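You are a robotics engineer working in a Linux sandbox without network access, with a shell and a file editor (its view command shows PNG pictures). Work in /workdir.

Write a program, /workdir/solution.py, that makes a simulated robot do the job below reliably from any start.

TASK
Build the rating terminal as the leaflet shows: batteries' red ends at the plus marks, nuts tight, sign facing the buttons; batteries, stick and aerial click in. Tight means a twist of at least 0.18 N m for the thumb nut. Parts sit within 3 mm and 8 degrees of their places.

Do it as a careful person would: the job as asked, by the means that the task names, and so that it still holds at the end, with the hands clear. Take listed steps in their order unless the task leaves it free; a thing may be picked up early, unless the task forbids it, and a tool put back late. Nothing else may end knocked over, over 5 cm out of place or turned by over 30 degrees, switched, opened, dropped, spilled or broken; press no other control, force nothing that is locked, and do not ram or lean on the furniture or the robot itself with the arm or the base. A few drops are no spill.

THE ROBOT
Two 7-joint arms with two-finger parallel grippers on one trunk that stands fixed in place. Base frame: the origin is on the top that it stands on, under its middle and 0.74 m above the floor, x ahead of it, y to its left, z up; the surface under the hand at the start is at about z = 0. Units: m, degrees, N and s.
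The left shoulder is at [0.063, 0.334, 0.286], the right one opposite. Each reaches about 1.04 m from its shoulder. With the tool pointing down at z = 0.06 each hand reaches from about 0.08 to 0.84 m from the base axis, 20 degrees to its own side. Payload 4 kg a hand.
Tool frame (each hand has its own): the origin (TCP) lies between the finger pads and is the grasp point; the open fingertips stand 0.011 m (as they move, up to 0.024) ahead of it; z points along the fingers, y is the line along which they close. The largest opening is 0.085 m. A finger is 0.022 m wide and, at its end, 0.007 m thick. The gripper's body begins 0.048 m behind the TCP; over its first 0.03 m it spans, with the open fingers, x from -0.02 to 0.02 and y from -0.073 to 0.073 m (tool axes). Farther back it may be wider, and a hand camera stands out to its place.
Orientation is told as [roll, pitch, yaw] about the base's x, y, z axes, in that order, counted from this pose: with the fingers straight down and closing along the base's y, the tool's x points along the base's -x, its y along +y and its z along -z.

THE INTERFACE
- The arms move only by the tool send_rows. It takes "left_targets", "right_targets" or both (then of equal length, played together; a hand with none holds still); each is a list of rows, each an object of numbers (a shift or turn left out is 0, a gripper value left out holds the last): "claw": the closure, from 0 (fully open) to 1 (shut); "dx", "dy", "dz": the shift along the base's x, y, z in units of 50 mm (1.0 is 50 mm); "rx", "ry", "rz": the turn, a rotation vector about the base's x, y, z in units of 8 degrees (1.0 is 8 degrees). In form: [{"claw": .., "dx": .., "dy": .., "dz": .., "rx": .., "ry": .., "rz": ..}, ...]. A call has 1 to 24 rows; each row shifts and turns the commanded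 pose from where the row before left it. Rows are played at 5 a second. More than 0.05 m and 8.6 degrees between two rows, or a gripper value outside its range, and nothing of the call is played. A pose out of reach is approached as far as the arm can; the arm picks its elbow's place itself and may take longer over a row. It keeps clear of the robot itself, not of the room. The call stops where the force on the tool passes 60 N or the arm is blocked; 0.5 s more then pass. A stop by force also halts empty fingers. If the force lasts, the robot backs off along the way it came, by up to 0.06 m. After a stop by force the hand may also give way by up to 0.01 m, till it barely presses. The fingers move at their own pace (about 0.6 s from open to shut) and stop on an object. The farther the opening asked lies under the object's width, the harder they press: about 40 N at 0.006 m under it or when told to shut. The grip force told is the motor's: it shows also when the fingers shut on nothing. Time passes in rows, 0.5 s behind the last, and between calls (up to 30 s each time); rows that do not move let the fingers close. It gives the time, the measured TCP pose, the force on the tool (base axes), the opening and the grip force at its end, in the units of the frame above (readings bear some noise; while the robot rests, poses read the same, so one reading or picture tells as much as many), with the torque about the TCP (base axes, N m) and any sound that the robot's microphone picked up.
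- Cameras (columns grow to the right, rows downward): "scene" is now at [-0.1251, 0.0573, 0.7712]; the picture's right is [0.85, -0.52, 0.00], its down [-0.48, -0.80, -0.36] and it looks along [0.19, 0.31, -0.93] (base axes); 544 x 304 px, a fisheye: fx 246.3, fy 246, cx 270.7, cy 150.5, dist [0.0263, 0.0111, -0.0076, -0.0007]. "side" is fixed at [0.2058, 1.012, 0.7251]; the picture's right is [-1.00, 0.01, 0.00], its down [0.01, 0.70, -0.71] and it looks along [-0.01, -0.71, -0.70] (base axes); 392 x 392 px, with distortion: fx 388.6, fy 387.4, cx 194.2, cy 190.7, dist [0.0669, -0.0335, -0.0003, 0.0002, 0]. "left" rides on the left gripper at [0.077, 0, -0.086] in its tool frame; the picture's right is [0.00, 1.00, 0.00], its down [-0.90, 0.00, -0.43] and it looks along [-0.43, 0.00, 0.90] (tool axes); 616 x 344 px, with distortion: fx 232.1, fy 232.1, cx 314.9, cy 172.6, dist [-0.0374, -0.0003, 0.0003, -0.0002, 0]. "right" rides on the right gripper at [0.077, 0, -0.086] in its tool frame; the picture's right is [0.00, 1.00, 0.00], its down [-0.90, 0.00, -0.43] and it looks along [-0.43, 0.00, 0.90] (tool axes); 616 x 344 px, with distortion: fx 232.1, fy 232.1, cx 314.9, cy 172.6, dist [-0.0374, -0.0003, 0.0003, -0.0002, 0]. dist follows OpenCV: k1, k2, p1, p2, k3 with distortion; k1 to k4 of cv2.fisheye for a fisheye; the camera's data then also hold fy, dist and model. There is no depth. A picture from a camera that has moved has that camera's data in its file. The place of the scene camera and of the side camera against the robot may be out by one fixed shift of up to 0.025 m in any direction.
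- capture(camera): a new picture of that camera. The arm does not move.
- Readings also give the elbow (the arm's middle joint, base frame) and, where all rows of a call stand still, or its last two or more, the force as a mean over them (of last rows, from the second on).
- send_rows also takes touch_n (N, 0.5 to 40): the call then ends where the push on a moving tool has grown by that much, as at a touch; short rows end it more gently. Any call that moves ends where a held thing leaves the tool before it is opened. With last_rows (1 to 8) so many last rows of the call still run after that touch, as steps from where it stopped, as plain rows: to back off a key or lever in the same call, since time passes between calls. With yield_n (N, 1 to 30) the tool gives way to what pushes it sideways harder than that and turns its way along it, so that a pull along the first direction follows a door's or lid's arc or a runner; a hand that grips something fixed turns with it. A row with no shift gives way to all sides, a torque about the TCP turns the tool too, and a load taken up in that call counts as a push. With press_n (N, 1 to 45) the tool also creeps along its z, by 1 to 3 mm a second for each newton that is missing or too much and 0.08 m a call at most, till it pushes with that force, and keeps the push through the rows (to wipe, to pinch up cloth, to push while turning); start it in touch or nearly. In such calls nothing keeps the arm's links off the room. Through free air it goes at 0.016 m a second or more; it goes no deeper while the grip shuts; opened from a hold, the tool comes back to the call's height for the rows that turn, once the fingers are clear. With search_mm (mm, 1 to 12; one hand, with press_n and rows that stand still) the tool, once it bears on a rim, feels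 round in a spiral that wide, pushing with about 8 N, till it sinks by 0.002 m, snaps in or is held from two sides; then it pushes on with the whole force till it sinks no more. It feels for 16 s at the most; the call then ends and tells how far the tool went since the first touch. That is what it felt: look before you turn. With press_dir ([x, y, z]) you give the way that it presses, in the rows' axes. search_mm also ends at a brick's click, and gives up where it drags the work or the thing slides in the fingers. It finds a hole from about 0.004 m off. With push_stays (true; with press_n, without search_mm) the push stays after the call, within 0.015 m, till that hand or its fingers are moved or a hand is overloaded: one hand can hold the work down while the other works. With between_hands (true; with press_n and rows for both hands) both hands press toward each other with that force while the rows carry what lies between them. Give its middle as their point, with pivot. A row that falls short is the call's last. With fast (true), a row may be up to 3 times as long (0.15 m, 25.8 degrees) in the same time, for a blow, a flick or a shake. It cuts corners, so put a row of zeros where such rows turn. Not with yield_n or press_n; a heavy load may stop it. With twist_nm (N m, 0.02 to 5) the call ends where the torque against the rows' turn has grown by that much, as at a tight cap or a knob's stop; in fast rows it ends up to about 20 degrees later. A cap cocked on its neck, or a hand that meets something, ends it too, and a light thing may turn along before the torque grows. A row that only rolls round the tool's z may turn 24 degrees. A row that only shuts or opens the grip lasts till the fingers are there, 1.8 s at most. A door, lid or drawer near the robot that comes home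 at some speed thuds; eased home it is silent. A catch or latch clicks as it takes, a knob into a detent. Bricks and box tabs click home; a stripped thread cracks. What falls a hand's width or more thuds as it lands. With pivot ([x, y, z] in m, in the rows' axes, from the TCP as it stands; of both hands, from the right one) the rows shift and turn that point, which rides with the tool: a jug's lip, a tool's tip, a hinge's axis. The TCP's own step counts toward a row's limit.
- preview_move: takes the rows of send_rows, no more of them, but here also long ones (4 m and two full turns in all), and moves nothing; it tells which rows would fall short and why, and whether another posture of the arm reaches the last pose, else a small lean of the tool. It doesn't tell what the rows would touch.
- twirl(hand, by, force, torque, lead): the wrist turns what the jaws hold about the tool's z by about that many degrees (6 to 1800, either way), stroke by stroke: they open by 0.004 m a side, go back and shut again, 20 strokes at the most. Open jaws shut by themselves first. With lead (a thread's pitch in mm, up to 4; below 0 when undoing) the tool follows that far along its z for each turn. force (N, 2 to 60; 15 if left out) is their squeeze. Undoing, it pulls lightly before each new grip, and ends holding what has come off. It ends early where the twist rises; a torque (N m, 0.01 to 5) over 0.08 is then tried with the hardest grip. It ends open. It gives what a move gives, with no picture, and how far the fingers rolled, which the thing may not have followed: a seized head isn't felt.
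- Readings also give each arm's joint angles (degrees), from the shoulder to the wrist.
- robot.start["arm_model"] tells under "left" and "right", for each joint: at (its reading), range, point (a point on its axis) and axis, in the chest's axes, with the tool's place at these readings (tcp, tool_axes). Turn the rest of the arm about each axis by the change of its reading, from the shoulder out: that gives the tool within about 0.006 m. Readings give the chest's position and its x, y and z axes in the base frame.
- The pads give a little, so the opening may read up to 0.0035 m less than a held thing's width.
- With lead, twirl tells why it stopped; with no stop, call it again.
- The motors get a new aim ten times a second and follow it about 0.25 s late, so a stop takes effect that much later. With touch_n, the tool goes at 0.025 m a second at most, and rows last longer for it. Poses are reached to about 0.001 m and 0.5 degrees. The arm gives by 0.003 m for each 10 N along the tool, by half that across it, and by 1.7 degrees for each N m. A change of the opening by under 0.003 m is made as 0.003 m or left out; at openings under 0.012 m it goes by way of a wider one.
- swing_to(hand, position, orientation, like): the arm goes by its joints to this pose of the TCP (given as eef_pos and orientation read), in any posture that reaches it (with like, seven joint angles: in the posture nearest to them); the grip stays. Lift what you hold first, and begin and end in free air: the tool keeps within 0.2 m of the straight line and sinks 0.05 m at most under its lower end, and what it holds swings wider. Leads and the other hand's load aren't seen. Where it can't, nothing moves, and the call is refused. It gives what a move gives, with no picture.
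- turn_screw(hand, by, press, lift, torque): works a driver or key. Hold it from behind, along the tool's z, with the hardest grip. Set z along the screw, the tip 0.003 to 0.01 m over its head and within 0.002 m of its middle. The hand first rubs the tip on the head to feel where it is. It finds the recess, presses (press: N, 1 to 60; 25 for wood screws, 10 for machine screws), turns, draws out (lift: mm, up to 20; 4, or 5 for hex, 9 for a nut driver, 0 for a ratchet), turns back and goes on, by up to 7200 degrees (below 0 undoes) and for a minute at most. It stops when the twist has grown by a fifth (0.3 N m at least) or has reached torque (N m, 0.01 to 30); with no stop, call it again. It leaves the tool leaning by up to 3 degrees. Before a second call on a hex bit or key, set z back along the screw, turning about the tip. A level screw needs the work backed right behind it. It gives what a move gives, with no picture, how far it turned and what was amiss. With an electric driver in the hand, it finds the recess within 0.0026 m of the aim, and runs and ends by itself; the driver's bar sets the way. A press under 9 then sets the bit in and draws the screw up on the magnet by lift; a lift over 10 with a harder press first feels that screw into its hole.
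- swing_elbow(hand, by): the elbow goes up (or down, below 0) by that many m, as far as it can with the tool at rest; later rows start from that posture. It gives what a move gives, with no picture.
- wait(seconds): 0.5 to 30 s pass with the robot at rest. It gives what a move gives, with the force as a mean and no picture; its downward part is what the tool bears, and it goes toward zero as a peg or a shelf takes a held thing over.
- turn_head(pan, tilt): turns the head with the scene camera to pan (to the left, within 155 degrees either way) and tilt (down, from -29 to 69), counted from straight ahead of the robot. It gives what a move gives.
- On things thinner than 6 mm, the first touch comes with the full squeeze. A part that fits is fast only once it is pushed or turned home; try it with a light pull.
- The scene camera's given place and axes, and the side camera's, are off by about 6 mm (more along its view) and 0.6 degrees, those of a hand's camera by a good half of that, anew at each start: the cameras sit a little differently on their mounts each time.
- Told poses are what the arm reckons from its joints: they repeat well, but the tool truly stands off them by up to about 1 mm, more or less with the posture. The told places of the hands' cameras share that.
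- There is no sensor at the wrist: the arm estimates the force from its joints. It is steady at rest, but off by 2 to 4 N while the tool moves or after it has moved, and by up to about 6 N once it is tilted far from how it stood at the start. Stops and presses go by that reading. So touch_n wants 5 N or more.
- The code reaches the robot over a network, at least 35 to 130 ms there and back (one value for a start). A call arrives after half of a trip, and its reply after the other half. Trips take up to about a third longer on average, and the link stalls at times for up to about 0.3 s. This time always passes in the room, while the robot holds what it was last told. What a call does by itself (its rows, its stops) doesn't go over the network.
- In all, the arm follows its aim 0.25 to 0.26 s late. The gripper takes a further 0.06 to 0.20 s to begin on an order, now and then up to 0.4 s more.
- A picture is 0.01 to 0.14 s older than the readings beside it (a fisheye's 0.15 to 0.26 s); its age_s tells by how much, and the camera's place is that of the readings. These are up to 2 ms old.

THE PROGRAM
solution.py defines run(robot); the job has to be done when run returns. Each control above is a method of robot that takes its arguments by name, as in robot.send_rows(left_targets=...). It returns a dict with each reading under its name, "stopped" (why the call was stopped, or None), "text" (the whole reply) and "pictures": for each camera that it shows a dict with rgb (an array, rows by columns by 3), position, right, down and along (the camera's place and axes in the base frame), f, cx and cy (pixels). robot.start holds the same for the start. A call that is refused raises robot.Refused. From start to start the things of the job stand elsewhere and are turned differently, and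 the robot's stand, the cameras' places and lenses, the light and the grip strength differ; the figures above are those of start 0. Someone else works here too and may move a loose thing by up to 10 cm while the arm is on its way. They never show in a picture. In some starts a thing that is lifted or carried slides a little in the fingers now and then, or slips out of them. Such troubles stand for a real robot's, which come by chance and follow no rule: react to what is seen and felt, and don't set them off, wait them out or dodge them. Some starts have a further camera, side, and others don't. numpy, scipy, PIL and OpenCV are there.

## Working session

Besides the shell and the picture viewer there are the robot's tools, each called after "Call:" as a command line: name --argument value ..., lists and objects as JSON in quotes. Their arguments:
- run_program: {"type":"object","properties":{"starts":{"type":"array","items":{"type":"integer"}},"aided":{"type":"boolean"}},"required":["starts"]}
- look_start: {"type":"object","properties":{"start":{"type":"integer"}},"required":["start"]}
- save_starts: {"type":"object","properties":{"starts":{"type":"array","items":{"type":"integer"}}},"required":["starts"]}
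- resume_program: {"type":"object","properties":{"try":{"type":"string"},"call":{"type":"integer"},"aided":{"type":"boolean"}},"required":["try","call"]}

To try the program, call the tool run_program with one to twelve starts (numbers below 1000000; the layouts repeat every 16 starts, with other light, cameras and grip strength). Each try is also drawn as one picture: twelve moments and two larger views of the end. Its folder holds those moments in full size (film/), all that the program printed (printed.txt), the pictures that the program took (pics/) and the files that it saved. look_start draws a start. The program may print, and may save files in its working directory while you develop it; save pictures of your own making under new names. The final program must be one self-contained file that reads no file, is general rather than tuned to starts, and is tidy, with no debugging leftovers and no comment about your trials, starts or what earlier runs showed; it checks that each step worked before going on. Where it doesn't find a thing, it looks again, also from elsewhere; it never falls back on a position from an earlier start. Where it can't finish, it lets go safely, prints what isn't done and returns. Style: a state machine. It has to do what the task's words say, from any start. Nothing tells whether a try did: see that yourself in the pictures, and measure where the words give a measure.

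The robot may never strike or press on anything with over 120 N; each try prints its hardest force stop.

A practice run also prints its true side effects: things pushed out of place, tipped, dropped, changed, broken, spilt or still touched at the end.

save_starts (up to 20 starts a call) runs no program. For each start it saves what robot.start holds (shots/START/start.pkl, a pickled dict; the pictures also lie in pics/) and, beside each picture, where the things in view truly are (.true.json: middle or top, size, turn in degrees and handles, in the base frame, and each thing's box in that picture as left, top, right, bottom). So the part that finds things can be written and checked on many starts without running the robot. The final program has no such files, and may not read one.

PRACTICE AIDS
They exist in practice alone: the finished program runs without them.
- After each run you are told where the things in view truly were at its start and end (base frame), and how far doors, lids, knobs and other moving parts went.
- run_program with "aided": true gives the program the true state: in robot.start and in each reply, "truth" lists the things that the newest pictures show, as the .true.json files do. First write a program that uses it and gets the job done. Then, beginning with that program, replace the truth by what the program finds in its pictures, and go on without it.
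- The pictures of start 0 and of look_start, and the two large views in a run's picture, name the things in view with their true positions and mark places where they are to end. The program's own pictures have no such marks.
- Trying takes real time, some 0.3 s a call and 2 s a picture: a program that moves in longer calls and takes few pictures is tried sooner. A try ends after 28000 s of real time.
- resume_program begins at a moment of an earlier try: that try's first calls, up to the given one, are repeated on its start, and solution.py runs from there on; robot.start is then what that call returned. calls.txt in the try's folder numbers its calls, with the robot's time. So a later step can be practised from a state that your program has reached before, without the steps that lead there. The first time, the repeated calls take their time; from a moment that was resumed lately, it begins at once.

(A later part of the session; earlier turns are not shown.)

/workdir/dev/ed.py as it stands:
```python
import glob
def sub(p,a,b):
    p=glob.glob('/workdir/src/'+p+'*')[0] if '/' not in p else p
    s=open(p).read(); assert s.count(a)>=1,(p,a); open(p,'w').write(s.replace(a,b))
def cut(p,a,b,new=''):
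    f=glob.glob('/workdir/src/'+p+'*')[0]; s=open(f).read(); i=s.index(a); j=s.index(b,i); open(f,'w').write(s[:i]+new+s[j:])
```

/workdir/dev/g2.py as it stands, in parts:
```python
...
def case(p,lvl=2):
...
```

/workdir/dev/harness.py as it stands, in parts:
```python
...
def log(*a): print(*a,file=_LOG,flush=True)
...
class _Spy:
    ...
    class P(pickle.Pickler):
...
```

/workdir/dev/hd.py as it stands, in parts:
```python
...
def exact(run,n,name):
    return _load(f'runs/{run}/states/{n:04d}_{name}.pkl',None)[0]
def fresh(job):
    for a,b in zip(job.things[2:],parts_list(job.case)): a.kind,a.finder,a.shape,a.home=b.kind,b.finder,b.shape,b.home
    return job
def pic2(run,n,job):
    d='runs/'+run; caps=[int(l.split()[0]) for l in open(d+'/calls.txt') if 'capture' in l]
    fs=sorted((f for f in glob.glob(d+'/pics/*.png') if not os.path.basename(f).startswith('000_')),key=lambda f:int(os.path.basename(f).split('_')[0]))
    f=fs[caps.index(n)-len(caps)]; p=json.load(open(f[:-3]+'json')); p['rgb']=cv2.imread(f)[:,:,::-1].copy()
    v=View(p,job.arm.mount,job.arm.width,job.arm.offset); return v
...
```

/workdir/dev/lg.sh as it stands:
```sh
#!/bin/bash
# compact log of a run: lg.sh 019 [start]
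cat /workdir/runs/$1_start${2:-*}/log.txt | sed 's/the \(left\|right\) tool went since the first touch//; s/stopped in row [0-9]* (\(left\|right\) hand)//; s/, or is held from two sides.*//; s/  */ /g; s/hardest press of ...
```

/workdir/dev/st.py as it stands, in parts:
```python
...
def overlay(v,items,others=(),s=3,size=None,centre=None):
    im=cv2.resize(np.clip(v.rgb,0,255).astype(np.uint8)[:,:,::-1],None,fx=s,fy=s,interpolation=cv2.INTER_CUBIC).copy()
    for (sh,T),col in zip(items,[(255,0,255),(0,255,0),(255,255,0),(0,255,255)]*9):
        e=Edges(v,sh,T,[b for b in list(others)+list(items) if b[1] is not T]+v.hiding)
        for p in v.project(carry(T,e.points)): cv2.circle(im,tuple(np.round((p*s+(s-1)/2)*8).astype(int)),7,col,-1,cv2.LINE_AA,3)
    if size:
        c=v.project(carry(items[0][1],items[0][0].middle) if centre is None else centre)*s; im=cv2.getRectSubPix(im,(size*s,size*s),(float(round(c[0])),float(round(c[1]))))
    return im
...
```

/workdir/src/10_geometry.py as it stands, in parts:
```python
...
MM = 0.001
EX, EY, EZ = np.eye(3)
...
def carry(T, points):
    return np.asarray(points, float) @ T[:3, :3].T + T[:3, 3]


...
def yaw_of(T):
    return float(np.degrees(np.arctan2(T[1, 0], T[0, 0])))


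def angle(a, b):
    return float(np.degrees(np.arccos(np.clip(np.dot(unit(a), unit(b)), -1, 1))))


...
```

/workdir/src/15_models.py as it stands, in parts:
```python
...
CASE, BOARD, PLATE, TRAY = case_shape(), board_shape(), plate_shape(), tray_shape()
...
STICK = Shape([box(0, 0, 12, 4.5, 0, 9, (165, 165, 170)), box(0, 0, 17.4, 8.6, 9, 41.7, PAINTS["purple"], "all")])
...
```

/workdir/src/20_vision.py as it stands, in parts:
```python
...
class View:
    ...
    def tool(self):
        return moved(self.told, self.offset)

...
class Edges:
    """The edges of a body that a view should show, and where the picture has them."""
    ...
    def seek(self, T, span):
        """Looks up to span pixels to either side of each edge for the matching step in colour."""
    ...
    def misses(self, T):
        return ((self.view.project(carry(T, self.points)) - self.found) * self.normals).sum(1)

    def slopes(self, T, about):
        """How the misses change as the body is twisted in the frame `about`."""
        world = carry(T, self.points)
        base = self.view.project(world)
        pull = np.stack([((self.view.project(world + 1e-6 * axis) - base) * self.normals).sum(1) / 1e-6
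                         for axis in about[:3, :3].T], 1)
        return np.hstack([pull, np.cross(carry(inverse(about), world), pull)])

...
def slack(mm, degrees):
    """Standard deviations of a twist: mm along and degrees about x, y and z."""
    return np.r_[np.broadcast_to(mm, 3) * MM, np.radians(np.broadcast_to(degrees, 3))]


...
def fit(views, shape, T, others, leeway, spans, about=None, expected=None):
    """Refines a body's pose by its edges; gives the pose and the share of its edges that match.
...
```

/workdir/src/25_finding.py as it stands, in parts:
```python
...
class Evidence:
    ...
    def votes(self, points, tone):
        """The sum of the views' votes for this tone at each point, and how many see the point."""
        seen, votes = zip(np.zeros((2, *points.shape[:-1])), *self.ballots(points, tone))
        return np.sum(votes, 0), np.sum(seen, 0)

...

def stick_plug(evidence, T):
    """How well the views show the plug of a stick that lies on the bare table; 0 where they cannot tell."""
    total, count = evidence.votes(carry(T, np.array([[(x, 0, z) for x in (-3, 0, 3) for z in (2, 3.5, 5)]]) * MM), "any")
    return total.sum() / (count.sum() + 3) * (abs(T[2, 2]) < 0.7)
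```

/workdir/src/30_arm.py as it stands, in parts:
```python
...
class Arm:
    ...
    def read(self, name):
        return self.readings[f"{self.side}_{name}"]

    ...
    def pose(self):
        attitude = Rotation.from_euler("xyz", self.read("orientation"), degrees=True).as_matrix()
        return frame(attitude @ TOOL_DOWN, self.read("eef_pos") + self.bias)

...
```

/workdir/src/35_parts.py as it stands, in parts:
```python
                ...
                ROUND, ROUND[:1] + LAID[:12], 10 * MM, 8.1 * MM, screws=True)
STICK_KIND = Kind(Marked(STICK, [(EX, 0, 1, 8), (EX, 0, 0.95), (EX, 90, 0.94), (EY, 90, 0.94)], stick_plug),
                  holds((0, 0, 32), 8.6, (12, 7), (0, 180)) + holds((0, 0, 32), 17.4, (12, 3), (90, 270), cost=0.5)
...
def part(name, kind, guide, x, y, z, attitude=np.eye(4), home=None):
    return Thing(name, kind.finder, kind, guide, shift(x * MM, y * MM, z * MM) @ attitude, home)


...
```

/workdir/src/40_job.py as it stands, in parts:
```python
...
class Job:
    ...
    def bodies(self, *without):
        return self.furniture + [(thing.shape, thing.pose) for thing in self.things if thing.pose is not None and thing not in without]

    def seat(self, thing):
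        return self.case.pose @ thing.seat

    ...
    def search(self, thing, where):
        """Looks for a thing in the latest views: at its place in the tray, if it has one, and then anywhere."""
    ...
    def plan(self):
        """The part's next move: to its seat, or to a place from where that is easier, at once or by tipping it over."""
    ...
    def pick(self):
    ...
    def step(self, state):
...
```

View /tmp/a.png

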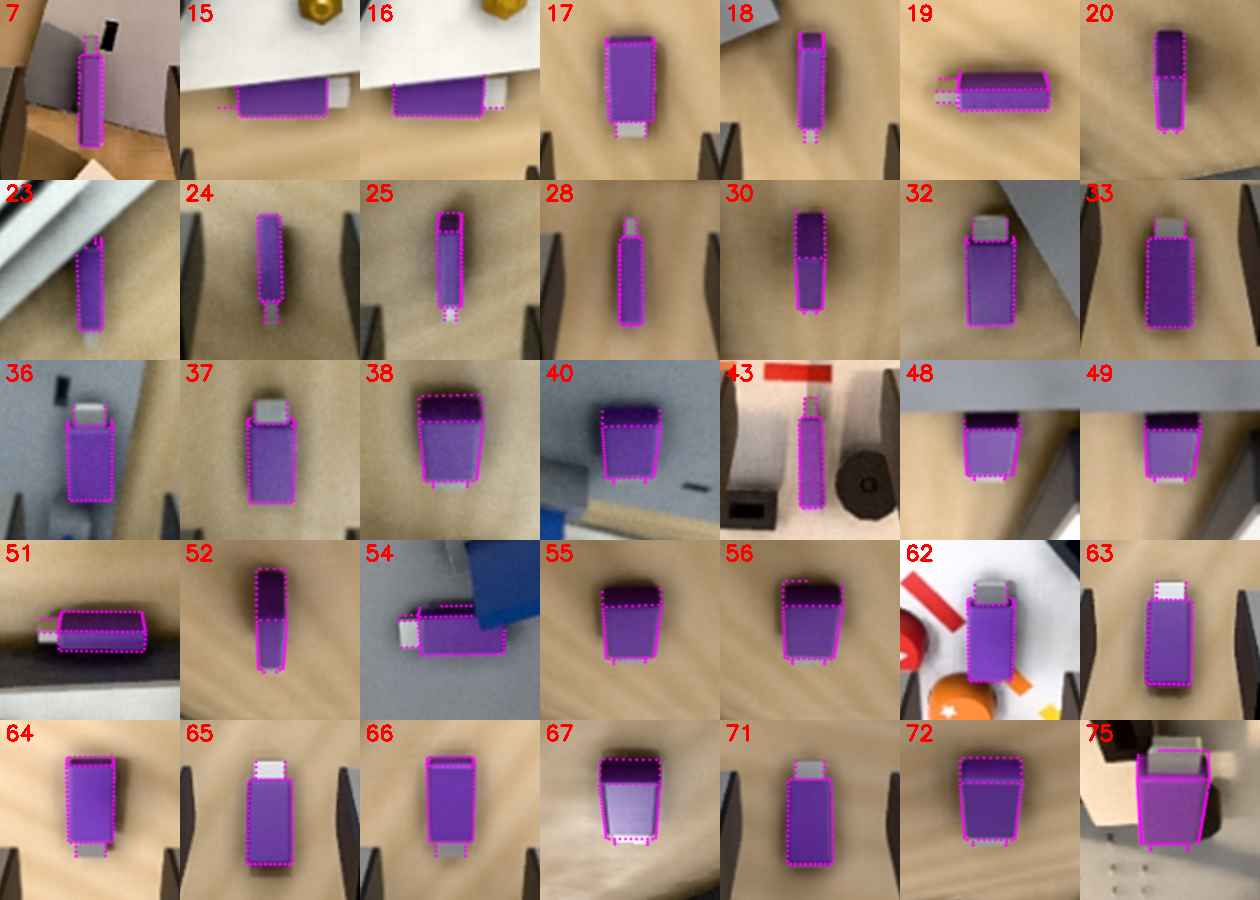

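```bash
cd /workdir; cat > /tmp/e2.py <<'E'
exec(open('/workdir/dev/ed.py').read())
f=glob.glob('/workdir/src/25*')[0]; s=open(f).read(); i=s.index('def stick_plug')
s=s[:i]+'''def stick_plug(evidence, T):
    """How well the views show the plug of a stick that lies: by its outline, and by its colour on the bare table."""
    if abs(T[2, 2]) > 0.7:
        return -1.0 * (T[2, 3] < -3 * MM)
    total, count = evidence.votes(carry(T, np.array([[(x, 0, z) for x in (-3, 0, 3) for z in (2, 3.5, 5)]]) * MM), "any")
    tally = np.zeros(2)
    for view in evidence.views:
        edges = Edges(view, STICK, T, evidence.known + view.hiding)
        edges.weights, edges.crease = edges.points[:, 2] < 8 * MM, np.ones_like(edges.crease)  # metal may be bright or dark
        edges.seek(T, 2)
        tally += edges.tally(T)
    return total.sum() / (count.sum() + 3) + (2 * tally[0] - tally[1]) / (tally[1] + 6)
'''
open(f,'w').write(s)
sub('25','edges.points[:, 2] < 8 * MM,','1.0 * (edges.points[:, 2] < 8 * MM),')
sub('25','np.ones_like(edges.crease)  # metal may be bright or dark','np.ones_like(edges.crease)  # metal: any step counts')
sub('35','(EX, 90, 0.94), (EY, 90, 0.94)], stick_plug)','(EX, 90, 0.94), (EY, 90, 0.94), (EX, 180, 0.9)], stick_plug)')
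E
python3 /tmp/e2.py; cat > /tmp/v6.py <<'E'
import sys; sys.argv=sys.argv[:1]
exec(open('/workdir/dev/hd.py').read())
run='037_start54'
for n,nm in ((674,'pick'),(715,'recover'),(752,'recover'),(792,'recover'),(831,'recover'),(585,'pick')):
    job=fresh(exact(run,n,nm)); t=job.part; t.pose=None; t0=time.time(); P=job.search(t,job.table)
    print(n,None if P is None else (carry(P,t.shape.middle)*1e3,P[:3,2]),round(time.time()-t0))
    if n==715:
        t.pose=P; t.tries=1
        for k in range(4):
            m=job.plan(); print('  move',m.arm.side,round(m.cost,1),m.goal[:3,3]*1e3,m.goal[:3,2],round(angle(m.pick.tool[:3,2],-EZ)),round(time.time()-t0))
            if np.allclose(m.goal,job.seat(t)): break
            t.pose=m.goal@m.place.spin
E
python3 /tmp/v6.py
```

```text
674 (array([281.57, -22.73,  52.52]), array([ 0.05, -1.  ,  0.02])) 9
715 None 0Traceback (most recent call last):
  File "/tmp/v6.py", line 10, in <module>
    m=job.plan(); print('  move',m.arm.side,round(m.cost,1),m.goal[:3,3]*1e3,m.goal[:3,2],round(angle(m.pick.tool[:3,2],-EZ)),round(time.time()-t0))
  File "/workdir/src/40_job.py", line 254, in plan
    source = Grasps(kind, thing.pose, arms, bodies, whim, self.on_seat(thing))
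                                                          ~~~~~~~~~~~~^^^^^^^
  File "/workdir/src/40_job.py", line 62, in on_seat
    offset = thing.centre - carry(self.seat(thing), thing.shape.middle)
             ^^^^^^^^^^^^
  File "/workdir/src/35_parts.py", line 109, in centre
    return carry(self.pose, self.shape.middle)
  File "/workdir/src/10_geometry.py", line 61, in carry
    return np.asarray(points, float) @ T[:3, :3].T + T[:3, 3]
                                       ~^^^^^^^^
TypeError: 'NoneType' object is not subscriptable
```

```bash
cd /workdir; for s in 55 50 48; do echo == $s; W=150 dev/lg.sh 037 $s | grep -v "swing\|fit#\|twirl" | grep -B6 -A1 SETBACK | head -${L:-110}; done
```

```text
== 55
 #320 420.0 l 4 touch_n: 9 z 71.6 F [-0.9, -0.2, 0.0] w 0.0275 40.6
 #323 422.0 l 2 touch_n: 9 z 66.4 F [-0.9, -0.1, -1.2] w 0.0275 40.8
[323 t=422.0] insert short 10.4
 #324 424.5 l 10 touch_n: 6 z 55.7 F [0.7, 0.9, 0.2] w 0.0275 41.0 : TOUCH
[324 t=424.5] release short -0.3
[327 t=427.1] approach teal button 
 !! SETBACK no grasp takes the teal button further
[327 t=427.1] recover 
--
 #672 1227.2 r 5 touch_n: 9 z 100.3 F [-1.5, -0.1, 0.8] w 0.009 41.1
[676 t=1231.9] insert short 11.0
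 #677 1234.7 r 10 touch_n: 6 z 93.2 F [-1.1, -1.1, 0.5] w 0.009 40.3 : TOUCH
 #678 1236.2 r 5 press_n: 25 z 93.2 F [-4.1, -11.3, 25.3] w 0.009 40.6
 #679 1237.8 r 5 press_n: 36 z 93.1 F [-5.5, -16.1, 35.9] w 0.0093 41.0
 #680 1239.4 r 5 press_n: 45 z 93.0 F [-6.6, -18.5, 44.3] w 0.0093 40.9
 !! SETBACK the memory stick did not go in
[688 t=1245.8] recover 
--
 cpu 4
[700 t=1260.8] insert short 10.3
 #701 1263.4 r 10 touch_n: 6 z 87.3 F [-1.2, 0.4, -0.8] w 0.009 40.6
 #702 1265.2 r 5 press_n: 25 z 80.9 F [-3.9, -8.1, 23.6] w 0.009 40.9
 #703 1266.8 r 5 press_n: 36 z 81.0 F [-4.8, -12.4, 35.1] w 0.0093 41.2
 #704 1268.4 r 5 press_n: 45 z 81.0 F [-6.5, -15.5, 44.8] w 0.0093 40.9
 !! SETBACK the memory stick did not go in
[714 t=1276.4] recover 
--
 #726 1290.5 r 2 touch_n: 9 z 100.8 F [-0.6, -0.1, -1.4] w 0.009 40.6
[726 t=1290.5] insert short 9.6
 #727 1293.1 r 10 touch_n: 6 z 86.8 F [-0.8, -0.2, -0.2] w 0.009 40.9
 #728 1294.7 r 5 press_n: 25 z 80.3 F [-2.3, -7.7, 23.0] w 0.009 40.8
 #729 1296.3 r 5 press_n: 36 z 80.1 F [-3.4, -13.3, 36.5] w 0.009 40.4
 #730 1297.9 r 5 press_n: 45 z 80.0 F [-4.9, -16.0, 45.3] w 0.009 41.1
 !! SETBACK the memory stick did not go in
[739 t=1305.0] recover 
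== 50
 #195 270.2 r 3 press_n: 7 z 47.2 F [-1.0, -0.3, 6.1] w 0.014 35.8
 #196 271.8 r 5 press_n: 25 z 44.8 F [-3.5, -9.4, 25.3] w 0.014 35.6
 #197 273.3 r 5 press_n: 36 z 43.0 F [-5.9, -13.7, 36.2] w 0.014 36.1
 #198 274.9 r 5 press_n: 45 z 43.0 F [-7.7, -17.9, 45.5] w 0.014 35.6
[206 t=280.9] release short 5.2
[208 t=283.0] approach battery 
 !! SETBACK no grasp takes the battery further
 cpu 7
--
 cpu 17
[223 t=299.9] approach battery 
 cpu 82
[263 t=411.5] pick [316.69 238.11 20.58] tip73 
 move right seat cost 2.5 tilt 2,15 open 26,26 [ 0.68 78.69 -45.98 11.54]
 #271 454.2 r 1  z 46.7 F [-2.5, 6.0, 3.8] w 0.016 35.2
 !! SETBACK the fingers did not take the battery squarely
[272 t=456.0] recover 
[273 t=457.4] approach battery 
 cpu 48
[314 t=543.8] pick [313.14 251.42 24.4 ] tip72 
 move left seat cost 9.5 tilt 18,30 open 26,26 [ 0.42 54.07 9.65 11.5 ]
 #321 563.6 l 7 touch_n: 9 z 56.1 F [-1.7, 0.2, 0.6] w 0.026 0.2 : TOUCH
 !! SETBACK the fingers met something on the way to the battery
[321 t=563.6] recover 
[322 t=565.0] approach battery 
 cpu 55
[360 t=646.3] pick [338.07 256. 23.67] tip73 
 move left seat cost 24.5 tilt 28,45 open 20,26 [ 0.49 72.16 7.86 11.91]
 #368 670.3 l 7 touch_n: 9 z 58.4 F [0.3, -0.4, -1.9] w 0.02 0.0 : TOUCH
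 !! SETBACK the fingers met something on the way to the battery
[368 t=670.3] recover 
[369 t=671.7] approach battery 
 !! SETBACK no grasp takes the battery further
 cpu 63
--
 cpu 13
[418 t=781.7] approach battery 
 cpu 5
[430 t=810.9] pick [314.79 250.13 23.68] tip73 
 move right seat cost 4.6 tilt 17,0 open 20,26 [ 0.63 59.37 -54.97 0. ]
 #435 821.2 r 7 touch_n: 9 z 52.5 F [-0.2, 1.0, 2.3] w 0.0195 0.3 : TOUCH
 !! SETBACK the fingers met something on the way to the battery
[435 t=821.2] recover 
[436 t=822.6] approach battery 
 cpu 5
[443 t=826.1] pick [314.51 250.07 23.58] tip73 
 move right seat cost 5.1 tilt 17,0 open 20,26 [ 0.63 59.15 -54.97 0. ]
 #448 835.5 r 7 touch_n: 9 z 52.8 F [0.9, 0.6, 2.8] w 0.0195 0.2 : TOUCH
 !! SETBACK the fingers met something on the way to the battery
[448 t=835.5] recover 
== 48
 #383 492.3 r 10 touch_n: 6 z 55.0 F [0.2, 1.1, 1.0] w 0.0276 54.0 : TOUCH
[383 t=492.3] release short 0.1
[386 t=494.4] approach teal button 
[393 t=501.1] pick [87.97 30.77 14.71] tip0 
 move right seat cost 0.1 tilt 0,0 open 40,40 [ 0.6 55.57 11.06 0. ]
 #400 510.6 r 1  z 36.4 F [-0.2, -0.7, 0.3] w 0.0 42.0
 !! SETBACK the teal button is not in the hand
[401 t=510.6] recover 
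```

```bash
cd /workdir; W=150 dev/lg.sh 037 50 | grep -v "swing\|twirl" | awk '/^\[1[6-9][0-9] /{p=1} /^\[22[0-9] /{p=0} /^\[448 /{p=1} /^\[53[0-9] /{p=0} p' | head -90; cat > /tmp/v7.py <<'E'
import sys; sys.argv=sys.argv[:1]
exec(open('/workdir/dev/hd.py').read())
run='037_start50'; S=sorted(os.path.basename(s) for s in glob.glob(f'runs/{run}/states/*')); print([s for s in S if 160<int(s[:4])<530])
E
python3 /tmp/v7.py
```

```text
[160 t=229.5] release short -2.3
[162 t=232.0] approach battery 
[173 t=242.8] pick [ 352.65 -317.12 6.99] tip90 
 move right seat cost 0.6 tilt 0,0 open 26,26 [ 0.63 58.72 -55.48 0. ]
 #179 249.3 r 1  z 26.8 F [-0.5, 1.1, 1.8] w 0.014 35.6
 fit#180 held q=0.61 d [0.3 0. 0. ] [-0. -0.2 -0.2]
 fit#180 held q=0.53 d [-0.4 -0.1 0.9] [ 0.1 -2.6 -0.5]
 fit#183 held q=0.81 d [-0.2 0. -0.2] [-0. 0.8 0.1]
 fit#186 held q=0.69 d [0. 0.3 0.2] [-0. -0.9 0.2]
 fit#186 guide q=0.76 d [ 1.8 0.2 -0.1] [-0.1 -0. 0.2]
 #188 260.6 r 4 touch_n: 9 z 54.8 F [0.9, 1.0, 2.4] w 0.014 35.5
 fit#189 held q=0.66 d [-0.2 0.2 -0.4] [-0. -1.5 -0.6]
 fit#189 guide q=0.66 d [ 2.2 0.5 -0.2] [-0.2 -0.1 -0. ]
 #191 262.6 r 2 touch_n: 9 z 47.4 F [1.1, 0.8, 1.2] w 0.014 35.6
 fit#192 held q=0.63 d [0. 0.1 0.1] [-0. 0.6 0.7]
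 fit#192 held q=0.65 d [ 0.1 0.1 -0.1] [-0. 0.8 0.6]
 fit#192 guide q=0.61 d [ 0.3 0.2 -0.1] [-0.2 -0.1 -0. ]
 cpu 5
[193 t=267.5] insert short 9.6
 #194 269.1 r 10 touch_n: 6 z 47.3 F [-0.3, 1.4, 2.1] w 0.014 35.7 : TOUCH
 #195 270.2 r 3 press_n: 7 z 47.2 F [-1.0, -0.3, 6.1] w 0.014 35.8
 #196 271.8 r 5 press_n: 25 z 44.8 F [-3.5, -9.4, 25.3] w 0.014 35.6
 #197 273.3 r 5 press_n: 36 z 43.0 F [-5.9, -13.7, 36.2] w 0.014 36.1
 #198 274.9 r 5 press_n: 45 z 43.0 F [-7.7, -17.9, 45.5] w 0.014 35.6
[206 t=280.9] release short 5.2
[208 t=283.0] approach battery 
 !! SETBACK no grasp takes the battery further
 cpu 7
[216 t=287.6] recover 
[217 t=295.8] draw_out 
 cpu 17
[448 t=835.5] recover 
[449 t=837.0] approach battery 
[460 t=850.0] pick [313.4 237.18 20.31] tip73 
 move right seat cost 3.6 tilt 32,15 open 26,26 [ 0.59 45.49 -74.05 18.62]
 #468 864.0 r 1  z 41.9 F [-1.7, 3.5, 0.6] w 0.0145 35.7
 fit#469 held q=0.47 d [-0.4 0. -0. ] [-0. -0.1 0. ]
 fit#469 held q=0.65 d [0.3 0.3 0.5] [-1. -4.6 0.5]
 fit#472 held q=0.67 d [ 0.5 -0.1 0.9] [ 0.1 -1.3 -0.2]
 fit#476 held q=0.63 d [-0.1 0.4 0.2] [-0.2 -0.7 0.7]
 fit#476 held q=0.67 d [-0.2 0.4 0.1] [-1.4 -2.4 0.1]
 fit#476 guide q=0.55 d [-4.7 -0.6 0.1] [ 0. 0. -1.]
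 #478 874.5 r 4 touch_n: 9 z 57.0 F [0.5, -0.6, 0.7] w 0.014 35.6
 fit#479 held q=0.64 d [ 0. -0. 0.] [ 0. -0.1 -0.1]
 fit#479 held q=0.62 d [ 0.1 -0. 0. ] [ 0.1 -0.3 -0.1]
 fit#479 guide q=0.86 d [ 0.4 -3.5 0.1] [-0. 0. -0.]
 #481 878.7 r 2 touch_n: 9 z 50.4 F [0.9, 0.7, 2.7] w 0.014 35.9
 fit#482 held q=0.59 d [0. 0.1 0. ] [-0. 0.4 -0.2]
 fit#482 held q=0.67 d [0.3 0.1 0.2] [-0.1 -1.6 -0.6]
 fit#482 guide q=0.92 d [ 0.5 -0.1 -0. ] [-0.1 0. 0. ]
 cpu 6
[483 t=880.6] insert short 10.6
 #484 882.9 r 10 touch_n: 6 z 44.1 F [-0.2, 0.1, 2.8] w 0.014 35.8 : TOUCH
 #485 884.5 r 5 press_n: 25 z 38.2 F [-4.6, -8.8, 22.6] w 0.014 36.3 heard: snap
[488 t=886.7] release short -3.0
[490 t=888.9] approach switch board 
[502 t=902.1] pick [355.96 427.62 18.47] tip0 
 move left seat cost 0.5 tilt 0,0 open 30,30 [ 0.27 12.15 -38.89 0. ]
 #508 908.2 l 1  z 42.1 F [-0.9, 0.3, -1.7] w 0.018 35.5
 fit#509 held q=0.81 d [-0. -0.1 -0.1] [-0.1 0.1 -0.2]
 fit#512 held q=0.86 d [ 0. -0. -0.2] [-0. 0.6 -0. ]
 fit#515 held q=0.78 d [ 0.1 0. -0. ] [ 0. -1. 0.1]
 fit#515 guide q=0.59 d [ 0.7 0.4 -0. ] [-0. 0. -0.2]
 #517 918.1 l 4 touch_n: 9 z 60.1 F [-0.5, 0.6, -1.7] w 0.018 35.6
 fit#518 held q=0.74 d [ 0.1 -0. -0.1] [-0. 0. 0.]
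 fit#518 guide q=0.56 d [-0.2 0.6 0. ] [-0. -0. -0.]
 #520 921.6 l 2 touch_n: 9 z 53.6 F [-0.3, 1.7, -0.6] w 0.018 35.5
[520 t=921.6] insert short 12.3
 #521 924.8 l 12 touch_n: 6 z 40.2 F [0.0, 1.9, -1.3] w 0.018 36.2 : TOUCH
[521 t=924.8] release short -1.1
 fit#524 guide q=0.70 d [-0.1 -0.1 0. ] [-0. -0. 0.]
 fit#524 seat q=0.84 d [ 0.4 -0.2 -0.6] [0.6 0.2 0. ]
[524 t=927.1] approach red button 
['0162_choose.pkl', '0173_pick.pkl', '0185_align.pkl', '0193_insert.pkl', '0206_release.pkl', '0216_recover.pkl', '0217_draw_out.pkl', '0263_pick.pkl', '0272_recover.pkl', '0273_choose.pkl', '0314_pick.pkl', '0321_recover.pkl', '0322_choose.pkl', '0360_pick.pkl', '0368_recover.pkl', '0369_choose.pkl', '0409_recover.pkl', '0410_draw_out.pkl', '0430_pick.pkl', '0435_recover.pkl', '0436_choose.pkl', '0443_pick.pkl', '0448_recover.pkl', '0449_choose.pkl', '0460_pick.pkl', '0475_align.pkl', '0483_insert.pkl', '0488_release.pkl', '0490_choose.pkl', '0502_pick.pkl', '0514_align.pkl', '0520_insert.pkl', '0521_release.pkl', '0524_choose.pkl']
```

```bash
cd /workdir; cat > /tmp/v8.py <<'E'
import sys; sys.argv=sys.argv[:1]
exec(open('/workdir/dev/hd.py').read())
run='037_start50'
for n,nm in ((162,'choose'),(185,'align'),(193,'insert'),(475,'align'),(483,'insert'),(520,'insert')):
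    j=fresh(exact(run,n,nm)); print(n,j.case.pose[:2,3]*1e3,yaw_of(j.case.pose))
job=fresh(exact(run,185,'align')); j2=fresh(exact(run,193,'insert')); ims=[]
for n in (186,189):
    v=pic2(run,n,job); oth=job.bodies(job.part,job.case)+[(job.part.shape,v.tool@job.held)]
    for T in (job.case.pose,j2.case.pose):
        im=overlay(v,[(job.case.shape,T)],oth,s=2); ims.append(im[:,250:1050])
        print(n,fit([v],job.case.shape,T,oth,slack((3, 3, 0.5), (0.2, 0.2, 1.5)),(1.5,1.5))[1])
cv2.imwrite('/tmp/a.png',np.vstack([np.hstack(ims[i:i+2]) for i in range(0,len(ims),2)]))
E
python3 /tmp/v8.py; grep -i "case\|battery" runs/037_start50/printed.txt | head
```

```text
162 [252.2  193.57] 10.781237145218611
185 [252.2  193.57] 10.781237145218611
193 [256.72 194.21] 10.961692518368261
475 [256.72 194.21] 10.961692518368261
483 [252.86 190.  ] 9.989792593750018
520 [253.33 190.99] 9.774048296997124
186 0.7025190779043591
186 0.6405223463115794
189 0.6947543189142347
189 0.6622729111602983
```

View /tmp/a.png

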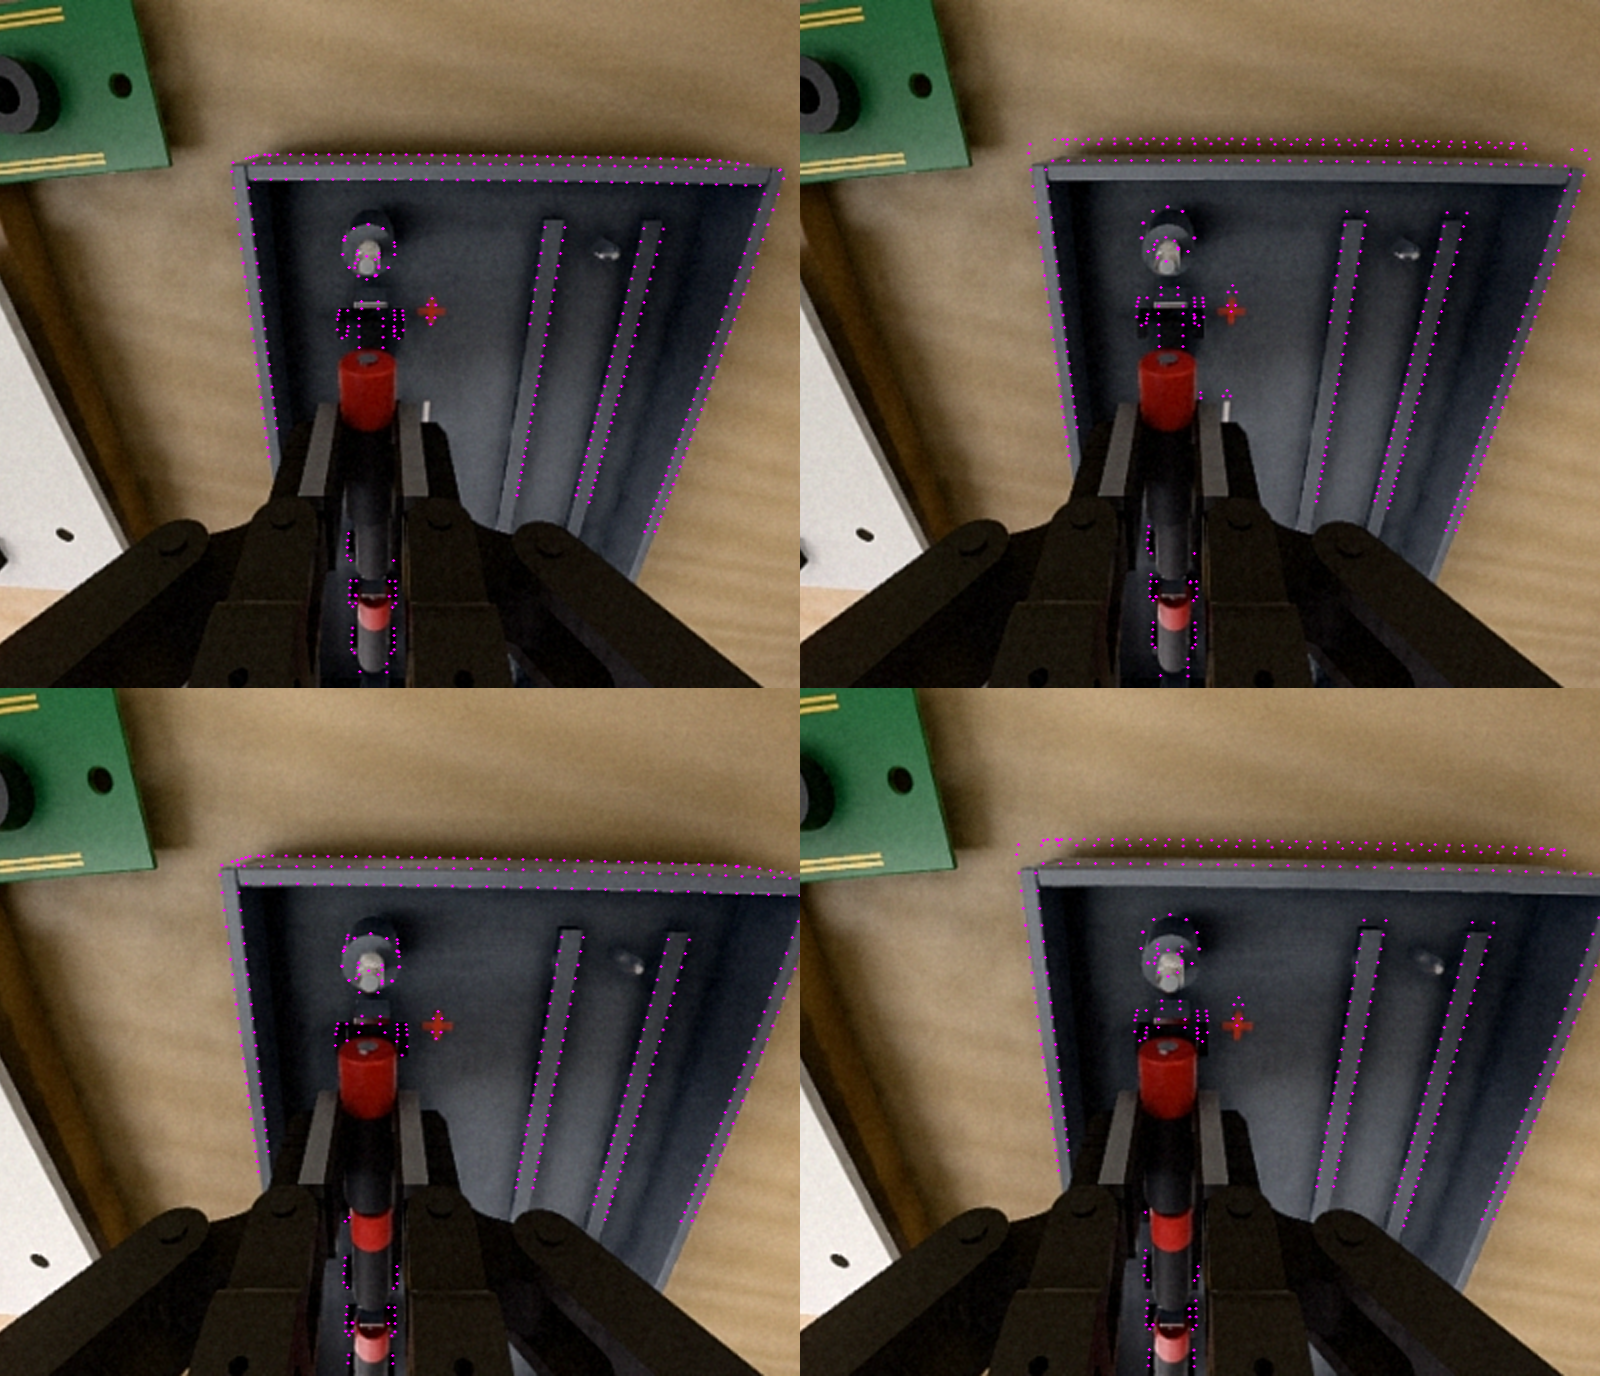

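```bash
cd /workdir; cat > /tmp/g1.py <<'E'
import glob,re,numpy as np,collections
tot=collections.Counter()
for d in sorted(glob.glob('runs/03[0-7]_start*')):
    name=None; seq=[]
    for l in open(d+'/log.txt'):
        if '] approach' in l: name=l.split('approach')[1].strip()
        m=re.search(r'fit#(\d+) guide q=([\d.]+) d \[(.*?)\] \[(.*?)\]',l)
        if m: seq.append((int(m[1]),float(m[2]),[float(x) for x in m[3].split()][:2]))
        if l.startswith('[') and seq:
            if '] insert' in l:
                tot[name.split()[-1]]+=1
                D=np.array([s[2] for s in seq]); n=np.hypot(*D.T)
                if n[1:].max(initial=0)>1.2 or n[0]>2.5: print(d[5:],name,seq,l.split('] ')[1].strip())
            seq=[]
print(tot)
E
python3 /tmp/g1.py; sed -n 12,64p src/15_models.py
```

```text
030_start2 red button [(283, 0.65, [-0.3, -5.0]), (286, 0.66, [-0.1, -0.0])] insert   short 10.0
030_start2 face plate [(597, 0.72, [-0.6, 2.6]), (599, 0.73, [0.0, -0.0])] insert   short 21.0
030_start4 battery [(111, 0.9, [-0.0, -0.2]), (113, 0.73, [0.1, -1.3]), (115, 0.91, [0.1, 1.6])] insert   short 9.3
030_start4 face plate [(457, 0.94, [-4.2, 0.1]), (460, 0.89, [-0.2, 0.0])] insert   short 20.8
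030_start4 face plate [(521, 0.8, [-9.7, 0.2]), (524, 0.78, [-1.0, 0.0]), (526, 0.44, [1.3, -0.0])] insert   short 21.7
030_start4 face plate [(584, 0.78, [-10.0, 0.2]), (587, 0.82, [-0.7, 0.0])] insert   short 20.7
030_start4 thumb nut [(627, 0.56, [4.8, 0.1]), (630, 0.84, [0.4, 11.9]), (633, 0.86, [-0.2, -0.1])] insert   short 12.8
030_start6 orange button [(607, 0.81, [0.8, 2.7]), (609, 0.81, [-0.4, -0.2])] insert   short 10.4
031_start11 battery [(125, 0.77, [0.4, 0.3]), (127, 0.64, [0.5, 0.2]), (130, 0.74, [-1.5, 0.4])] insert   short 9.2
031_start11 battery [(164, 0.85, [-0.4, -2.6]), (166, 0.86, [-0.1, -0.2])] insert   short 9.9
031_start14 thumb nut [(434, 0.95, [0.6, 0.4]), (436, 0.75, [0.0, 1.4]), (438, 0.87, [-0.1, 0.2])] insert   short 13.0
031_start29 battery [(116, 0.85, [0.5, 0.1]), (118, 0.76, [-0.6, 1.5]), (120, 0.7, [-0.6, 2.1])] insert   short 10.1
031_start29 thumb nut [(622, 0.65, [-0.3, 1.2]), (624, 0.92, [0.4, -2.1]), (626, 0.86, [-0.4, 1.5])] insert   short 12.7
031_start38 battery [(109, 0.71, [0.1, -0.0]), (111, 0.61, [0.8, -3.2]), (113, 0.64, [0.1, -1.4])] insert   short 9.6
031_start38 battery [(233, 0.88, [-3.0, 3.8]), (236, 0.83, [0.3, -0.0])] insert   short 9.8
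031_start38 thumb nut [(541, 0.95, [0.0, -0.6]), (543, 0.66, [0.4, -1.6]), (545, 0.84, [-0.4, 1.3])] insert   short 13.0
032_start10 face plate [(455, 0.67, [-1.1, -0.0]), (457, 0.88, [1.5, 0.0]), (459, 0.88, [0.1, -0.0])] insert   short 21.1
032_start42 aerial [(572, 0.75, [3.0, -3.0]), (574, 0.74, [-0.4, -0.5])] insert   short 9.9
032_start45 battery [(186, 0.93, [-0.9, 0.0]), (188, 0.9, [0.9, -0.8]), (190, 0.87, [0.2, 0.2])] insert   short 11.5
032_start45 sign [(908, 0.98, [-1.2, 0.5]), (910, 0.94, [1.3, -0.3]), (912, 0.97, [-0.4, 0.0])] insert   short 17.0
033_start19 thumb nut [(544, 0.9, [0.8, 0.7]), (547, 0.69, [0.2, 1.4]), (550, 0.73, [-0.1, 0.1])] insert   short 13.2
033_start19 memory stick [(904, 0.94, [-0.4, -2.5]), (907, 0.9, [0.0, 0.1])] insert   short 9.7
033_start21 battery [(181, 0.59, [0.3, 1.0]), (184, 0.63, [0.4, 1.2])] insert   short 10.4
034_start21 memory stick [(725, 0.64, [-5.4, -1.3]), (728, 0.74, [-0.5, -2.2]), (731, 0.7, [-0.1, -0.0])] insert   short 9.8
034_start21 memory stick [(1022, 0.74, [-1.8, -2.2]), (1025, 0.93, [-1.0, -5.4]), (1028, 0.95, [0.2, 0.3])] insert   short 10.0
034_start21 aerial [(1133, 0.84, [2.2, -3.1]), (1136, 0.82, [0.2, -0.1])] insert   short 10.6
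034_start24 yellow button [(491, 0.55, [1.3, -2.5]), (494, 0.63, [-0.2, 0.2])] insert   short 9.8
037_start50 battery [(186, 0.76, [1.8, 0.2]), (189, 0.66, [2.2, 0.5]), (192, 0.61, [0.3, 0.2])] insert   short 9.6
037_start50 battery [(476, 0.55, [-4.7, -0.6]), (479, 0.86, [0.4, -3.5]), (482, 0.92, [0.5, -0.1])] insert   short 10.6
037_start50 aerial [(888, 0.96, [0.8, -2.4]), (891, 0.9, [0.0, -0.3])] insert   short 10.0
037_start53 battery [(178, 0.71, [0.5, 0.5]), (181, 0.7, [-0.5, -2.0]), (184, 0.67, [-0.0, -0.2])] insert   short 10.3
037_start54 red button [(262, 0.65, [1.9, 0.1]), (265, 0.74, [-1.6, -0.4])] insert   short 9.9
Counter({'button': 207, 'battery': 121, 'nut': 73, 'plate': 52, 'stick': 48, 'sign': 45, 'board': 40, 'aerial': 29})
BAYS, BAY_Y, MARK_X, MARK_Y = (-67, 0, 67), 36, 20, 16
FLOOR, RAILS, RIM, PLATE_SEAT = 7.2, 11.6, 28.6, 30
STUD_X, STUD_Y, BUTTON_Y, BUTTON_PITCH, BLOCK_Y, SOCKET_X = 113, 36, -34, 42, 46, 67
PLATE_TOP, BOARD_TOP, TRAY_TOP = 3.8, 3, 12


def case_shape():
    wall, shaded = (130, 140, 155), (70, 78, 92)
    solids = [box(0, 0, 264, 134, 0, FLOOR, SLATE, None)]
    solids += [box(0, BUTTON_Y + side * 15, 236, 6, FLOOR, RAILS, (128, 138, 150), "top") for side in SIDES]
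    for side in SIDES:
        solids += [box(0, side * 68.1, 270, 3.8, 0, RIM, wall, "all"), box(side * 133.1, 0, 3.8, 132.4, 0, RIM, wall, "all"),
                   rod(side * STUD_X, STUD_Y, 7, FLOOR, RIM - 0.1, shaded), rod(side * STUD_X, STUD_Y, 7, RIM - 0.1, RIM, wall, "top"),
                   rod(side * STUD_X, STUD_Y, 2.8, RIM, 44, STEEL), rod(side * 110, BUTTON_Y, 2.3, FLOOR, 21, shaded, None)]
    for x in BAYS:
        solids.append(box(x, BAY_Y, 36, 8, FLOOR, 10.5, BLACK))
        for side in SIDES:
            solids += [patch(x + side * MARK_X, MARK_Y, 9.2, 2.6, FLOOR, (235, 170, 160)),
                       box(x + side * 27.3, BAY_Y, 2.3, 10, FLOOR, 20.5, shaded, None),
                       patch(x + side * 27.3, BAY_Y, 2.3, 10, 20.5, STEEL)]
            solids += [box(x + side * 18, BAY_Y + across * 9, 5.7, 2.7, FLOOR, 18, BLACK) for across in SIDES]
    return Shape(solids)


def board_shape():
    solids = [box(0, 0, 236, 42, 0, BOARD_TOP, (35, 130, 60), "all", [(side * 110, 0, 2.95) for side in SIDES])]
    solids += [rod(k * BUTTON_PITCH, 0, 8.9, BOARD_TOP, 12, (55, 55, 60), "all", 4.1) for k in range(-2, 3)]
    for side in SIDES:
        solids += [box((k - 1.5) * BUTTON_PITCH, side * 11.1, 9, 6, BOARD_TOP, 4, (50, 52, 55), "top") for k in range(4)]
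        solids.append(patch(0, side * 17, 200, 3, BOARD_TOP, (175, 165, 70)))
    return Shape(solids)


def plate_shape():
    holes = [(k * BUTTON_PITCH, BUTTON_Y, 14.7) for k in range(-2, 3)] + [(side * STUD_X, STUD_Y, 3.3) for side in SIDES]
    solids = [box(0, 0, 270, 140, 0, PLATE_TOP, WHITE, "all", holes),
              box(0, BLOCK_Y, 82, 18, PLATE_TOP, 19.8, WHITE), patch(0, BLOCK_Y, 70.6, 4.6, 19.8, BLACK),
              box(-SOCKET_X, BLOCK_Y, 21.6, 13.6, PLATE_TOP, 16.2, (50, 50, 50), "all"), patch(-SOCKET_X, BLOCK_Y, 12.7, 5.3, 16.2, HOLE),
              rod(SOCKET_X, BLOCK_Y, 6.1, PLATE_TOP, 7.8, BRASS, "all"), rod(SOCKET_X, BLOCK_Y, 2.55, 7.8, 14.8, BRASS)]
    solids += [patch((k - 2) * BUTTON_PITCH, -10, 29.7, 7.6, PLATE_TOP, PAINTS[name]) for k, name in enumerate(BUTTON_COLOURS)]
    return Shape(solids)


def tray_shape():
    solids = [box(0, 0, 250, 210, 0, TRAY_TOP, GREY, "all"), box(0, 85, 84, 20, TRAY_TOP, 28, GREY)]
    solids += [rod(50 * k, -80, 4.3, TRAY_TOP, TRAY_TOP + 0.05, HOLE, "top") for k in range(-2, 3)]
    solids += [box(38 * k + 19, y, 5, 3, TRAY_TOP, 16, GREY, None) for k in range(-3, 3) for y in (-34, -15)]
    return Shape(solids)


def button_shape(paint):
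    return Shape([rod(0, 0, 3.7, 0, 7, paint, None), rod(0, 0, 17.15, 7, 10, paint, "all"),
                  rod(0, 0, 14, 10, 24, paint, "flanks"), cone(0, 0, 14, 12.1, 24, 30, paint)])
```

```bash
cd /workdir; cat > /tmp/v9.py <<'E'
import sys; sys.argv=sys.argv[:1]
exec(open('/workdir/dev/hd.py').read())
run='037_start50'
job=fresh(exact(run,185,'align'))
for n in (186,189):
  v=pic2(run,n,job); oth=job.bodies(job.part,job.case)+[(job.part.shape,v.tool@job.held)]
  T=job.case.pose; e=Edges(v,CASE,T,oth+v.hiding)
  for span in (6,2):
    e.seek(T,span); m=e.misses(T); sl=e.slopes(T,T)[:,0]*1e-3
    key=np.round(e.points[:,[0,2]]*1e3).astype(int); use=np.abs(sl)>.5
    for k in np.unique(key[use],axis=0):
        i=use&(key==k).all(1)
        if i.sum()>3: print(n,span,k,i.sum(),'step',e.step[i].mean(0).round()*np.sign(sl[i].mean()),'str %.2f'%e.strength[i].mean(),'dx mm',np.round(np.percentile(-m[i]/sl[i],[20,50,80]),1))
E
python3 /tmp/v9.py; sed -n '/^def cast/,/^def [a-z]*(/p' src/10_geometry.py; sed -n 1,12p src/15_models.py
```

```text
186 6 [131  29] 34 step [29. 31. 35.] str 1.00 dx mm [-0.2 -0.   0.1]
186 6 [135   0] 36 step [119.  83.  24.] str 0.72 dx mm [-1.3  1.4  2. ]
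186 6 [135   2] 6 step [-0. -0. -0.] str 0.87 dx mm [-1.4 -1.  -0.2]
186 6 [135  29] 33 step [-46. -51. -58.] str 1.00 dx mm [-0.5 -0.4 -0.1]
186 2 [131  29] 34 step [29. 31. 35.] str 1.00 dx mm [-0.2 -0.   0.1]
186 2 [135   0] 36 step [119.  83.  24.] str 0.41 dx mm [-1.6 -1.4  1.2]
186 2 [135   2] 6 step [-0. -0. -0.] str 0.87 dx mm [-1.4 -1.  -0.2]
186 2 [135  29] 33 step [-46. -51. -58.] str 0.99 dx mm [-0.5 -0.4 -0.1]
189 6 [131  29] 34 step [29. 31. 35.] str 1.00 dx mm [-0.3 -0.3 -0.1]
189 6 [135   0] 36 step [119.  83.  24.] str 0.77 dx mm [-1.7  1.1  1.9]
189 6 [135   2] 6 step [-0. -0. -0.] str 0.75 dx mm [-1.  -0.3  1.3]
189 6 [135  27] 4 step [-25. -27. -29.] str 1.00 dx mm [-1.2 -0.9 -0.3]
189 6 [135  29] 34 step [-46. -51. -58.] str 0.98 dx mm [-0.7  1.6  2. ]
189 2 [131  29] 34 step [29. 31. 35.] str 1.00 dx mm [-0.3 -0.3 -0.1]
189 2 [135   0] 36 step [119.  83.  24.] str 0.33 dx mm [-1.2 -0.   1.1]
189 2 [135   2] 6 step [-0. -0. -0.] str 0.59 dx mm [-0.3  0.5  1.2]
189 2 [135  27] 4 step [-25. -27. -29.] str 0.50 dx mm [-1.2 -0.9 -0.3]
189 2 [135  29] 34 step [-46. -51. -58.] str 0.83 dx mm [-0.8 -0.6 -0.5]
def cast(bodies, eye, rays):
    """Distance, shaded colour and body index (-1: the table) that unit rays from eye meet."""
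    depth = np.where(rays[:, 2] < -1e-6, eye[2] / np.maximum(-rays[:, 2], 1e-6), 9.0)
    colour, owner = np.tile(np.array(WOOD, float), (len(rays), 1)), np.full(len(rays), -1)
    for index, (shape, T) in enumerate(bodies):
        near = aimed_at(eye, rays, carry(T, shape.middle), shape.reach)
        if not len(near):
            continue
        local_eye, local = (eye - T[:3, 3]) @ T[:3, :3], rays[near] @ T[:3, :3] + 1e-12
        for solid in shape.solids:
            some = aimed_at(local_eye, local, solid.middle, length(solid.half))
            if not len(some):
                continue
            t, normal = solid.trace(local_eye, local[some])
            first = t < depth[near[some]]
            hit = near[some[first]]
            depth[hit], owner[hit] = t[first], index
            colour[hit] = np.outer(0.62 + 0.38 * (normal[first] @ T[2, :3]), solid.colour)
    return depth, colour, owner


# --------------------------------------------------------------------------- the things (sizes in mm)

WOOD, WHITE, STEEL, BLACK = (200, 170, 120), (225, 228, 228), (205, 205, 205), (36, 37, 40)
HOLE, SLATE, GREY, BRASS = (6, 6, 8), (105, 113, 124), (132, 139, 149), (185, 145, 35)
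UNSEEN = (20, 20, 20)  # marks solids that only hide things: their edges are never matched
PAINTS = {"red": (200, 38, 30), "orange": (230, 120, 20), "yellow": (230, 200, 35), "teal": (22, 150, 160),
          "green": (35, 155, 55), "purple": (105, 38, 165), "blue": (25, 78, 180), "black": BLACK}
BUTTON_COLOURS = ("red", "orange", "yellow", "teal", "green")
SIDES = (-1, 1)
BAYS, BAY_Y, MARK_X, MARK_Y = (-67, 0, 67), 36, 20, 16
```

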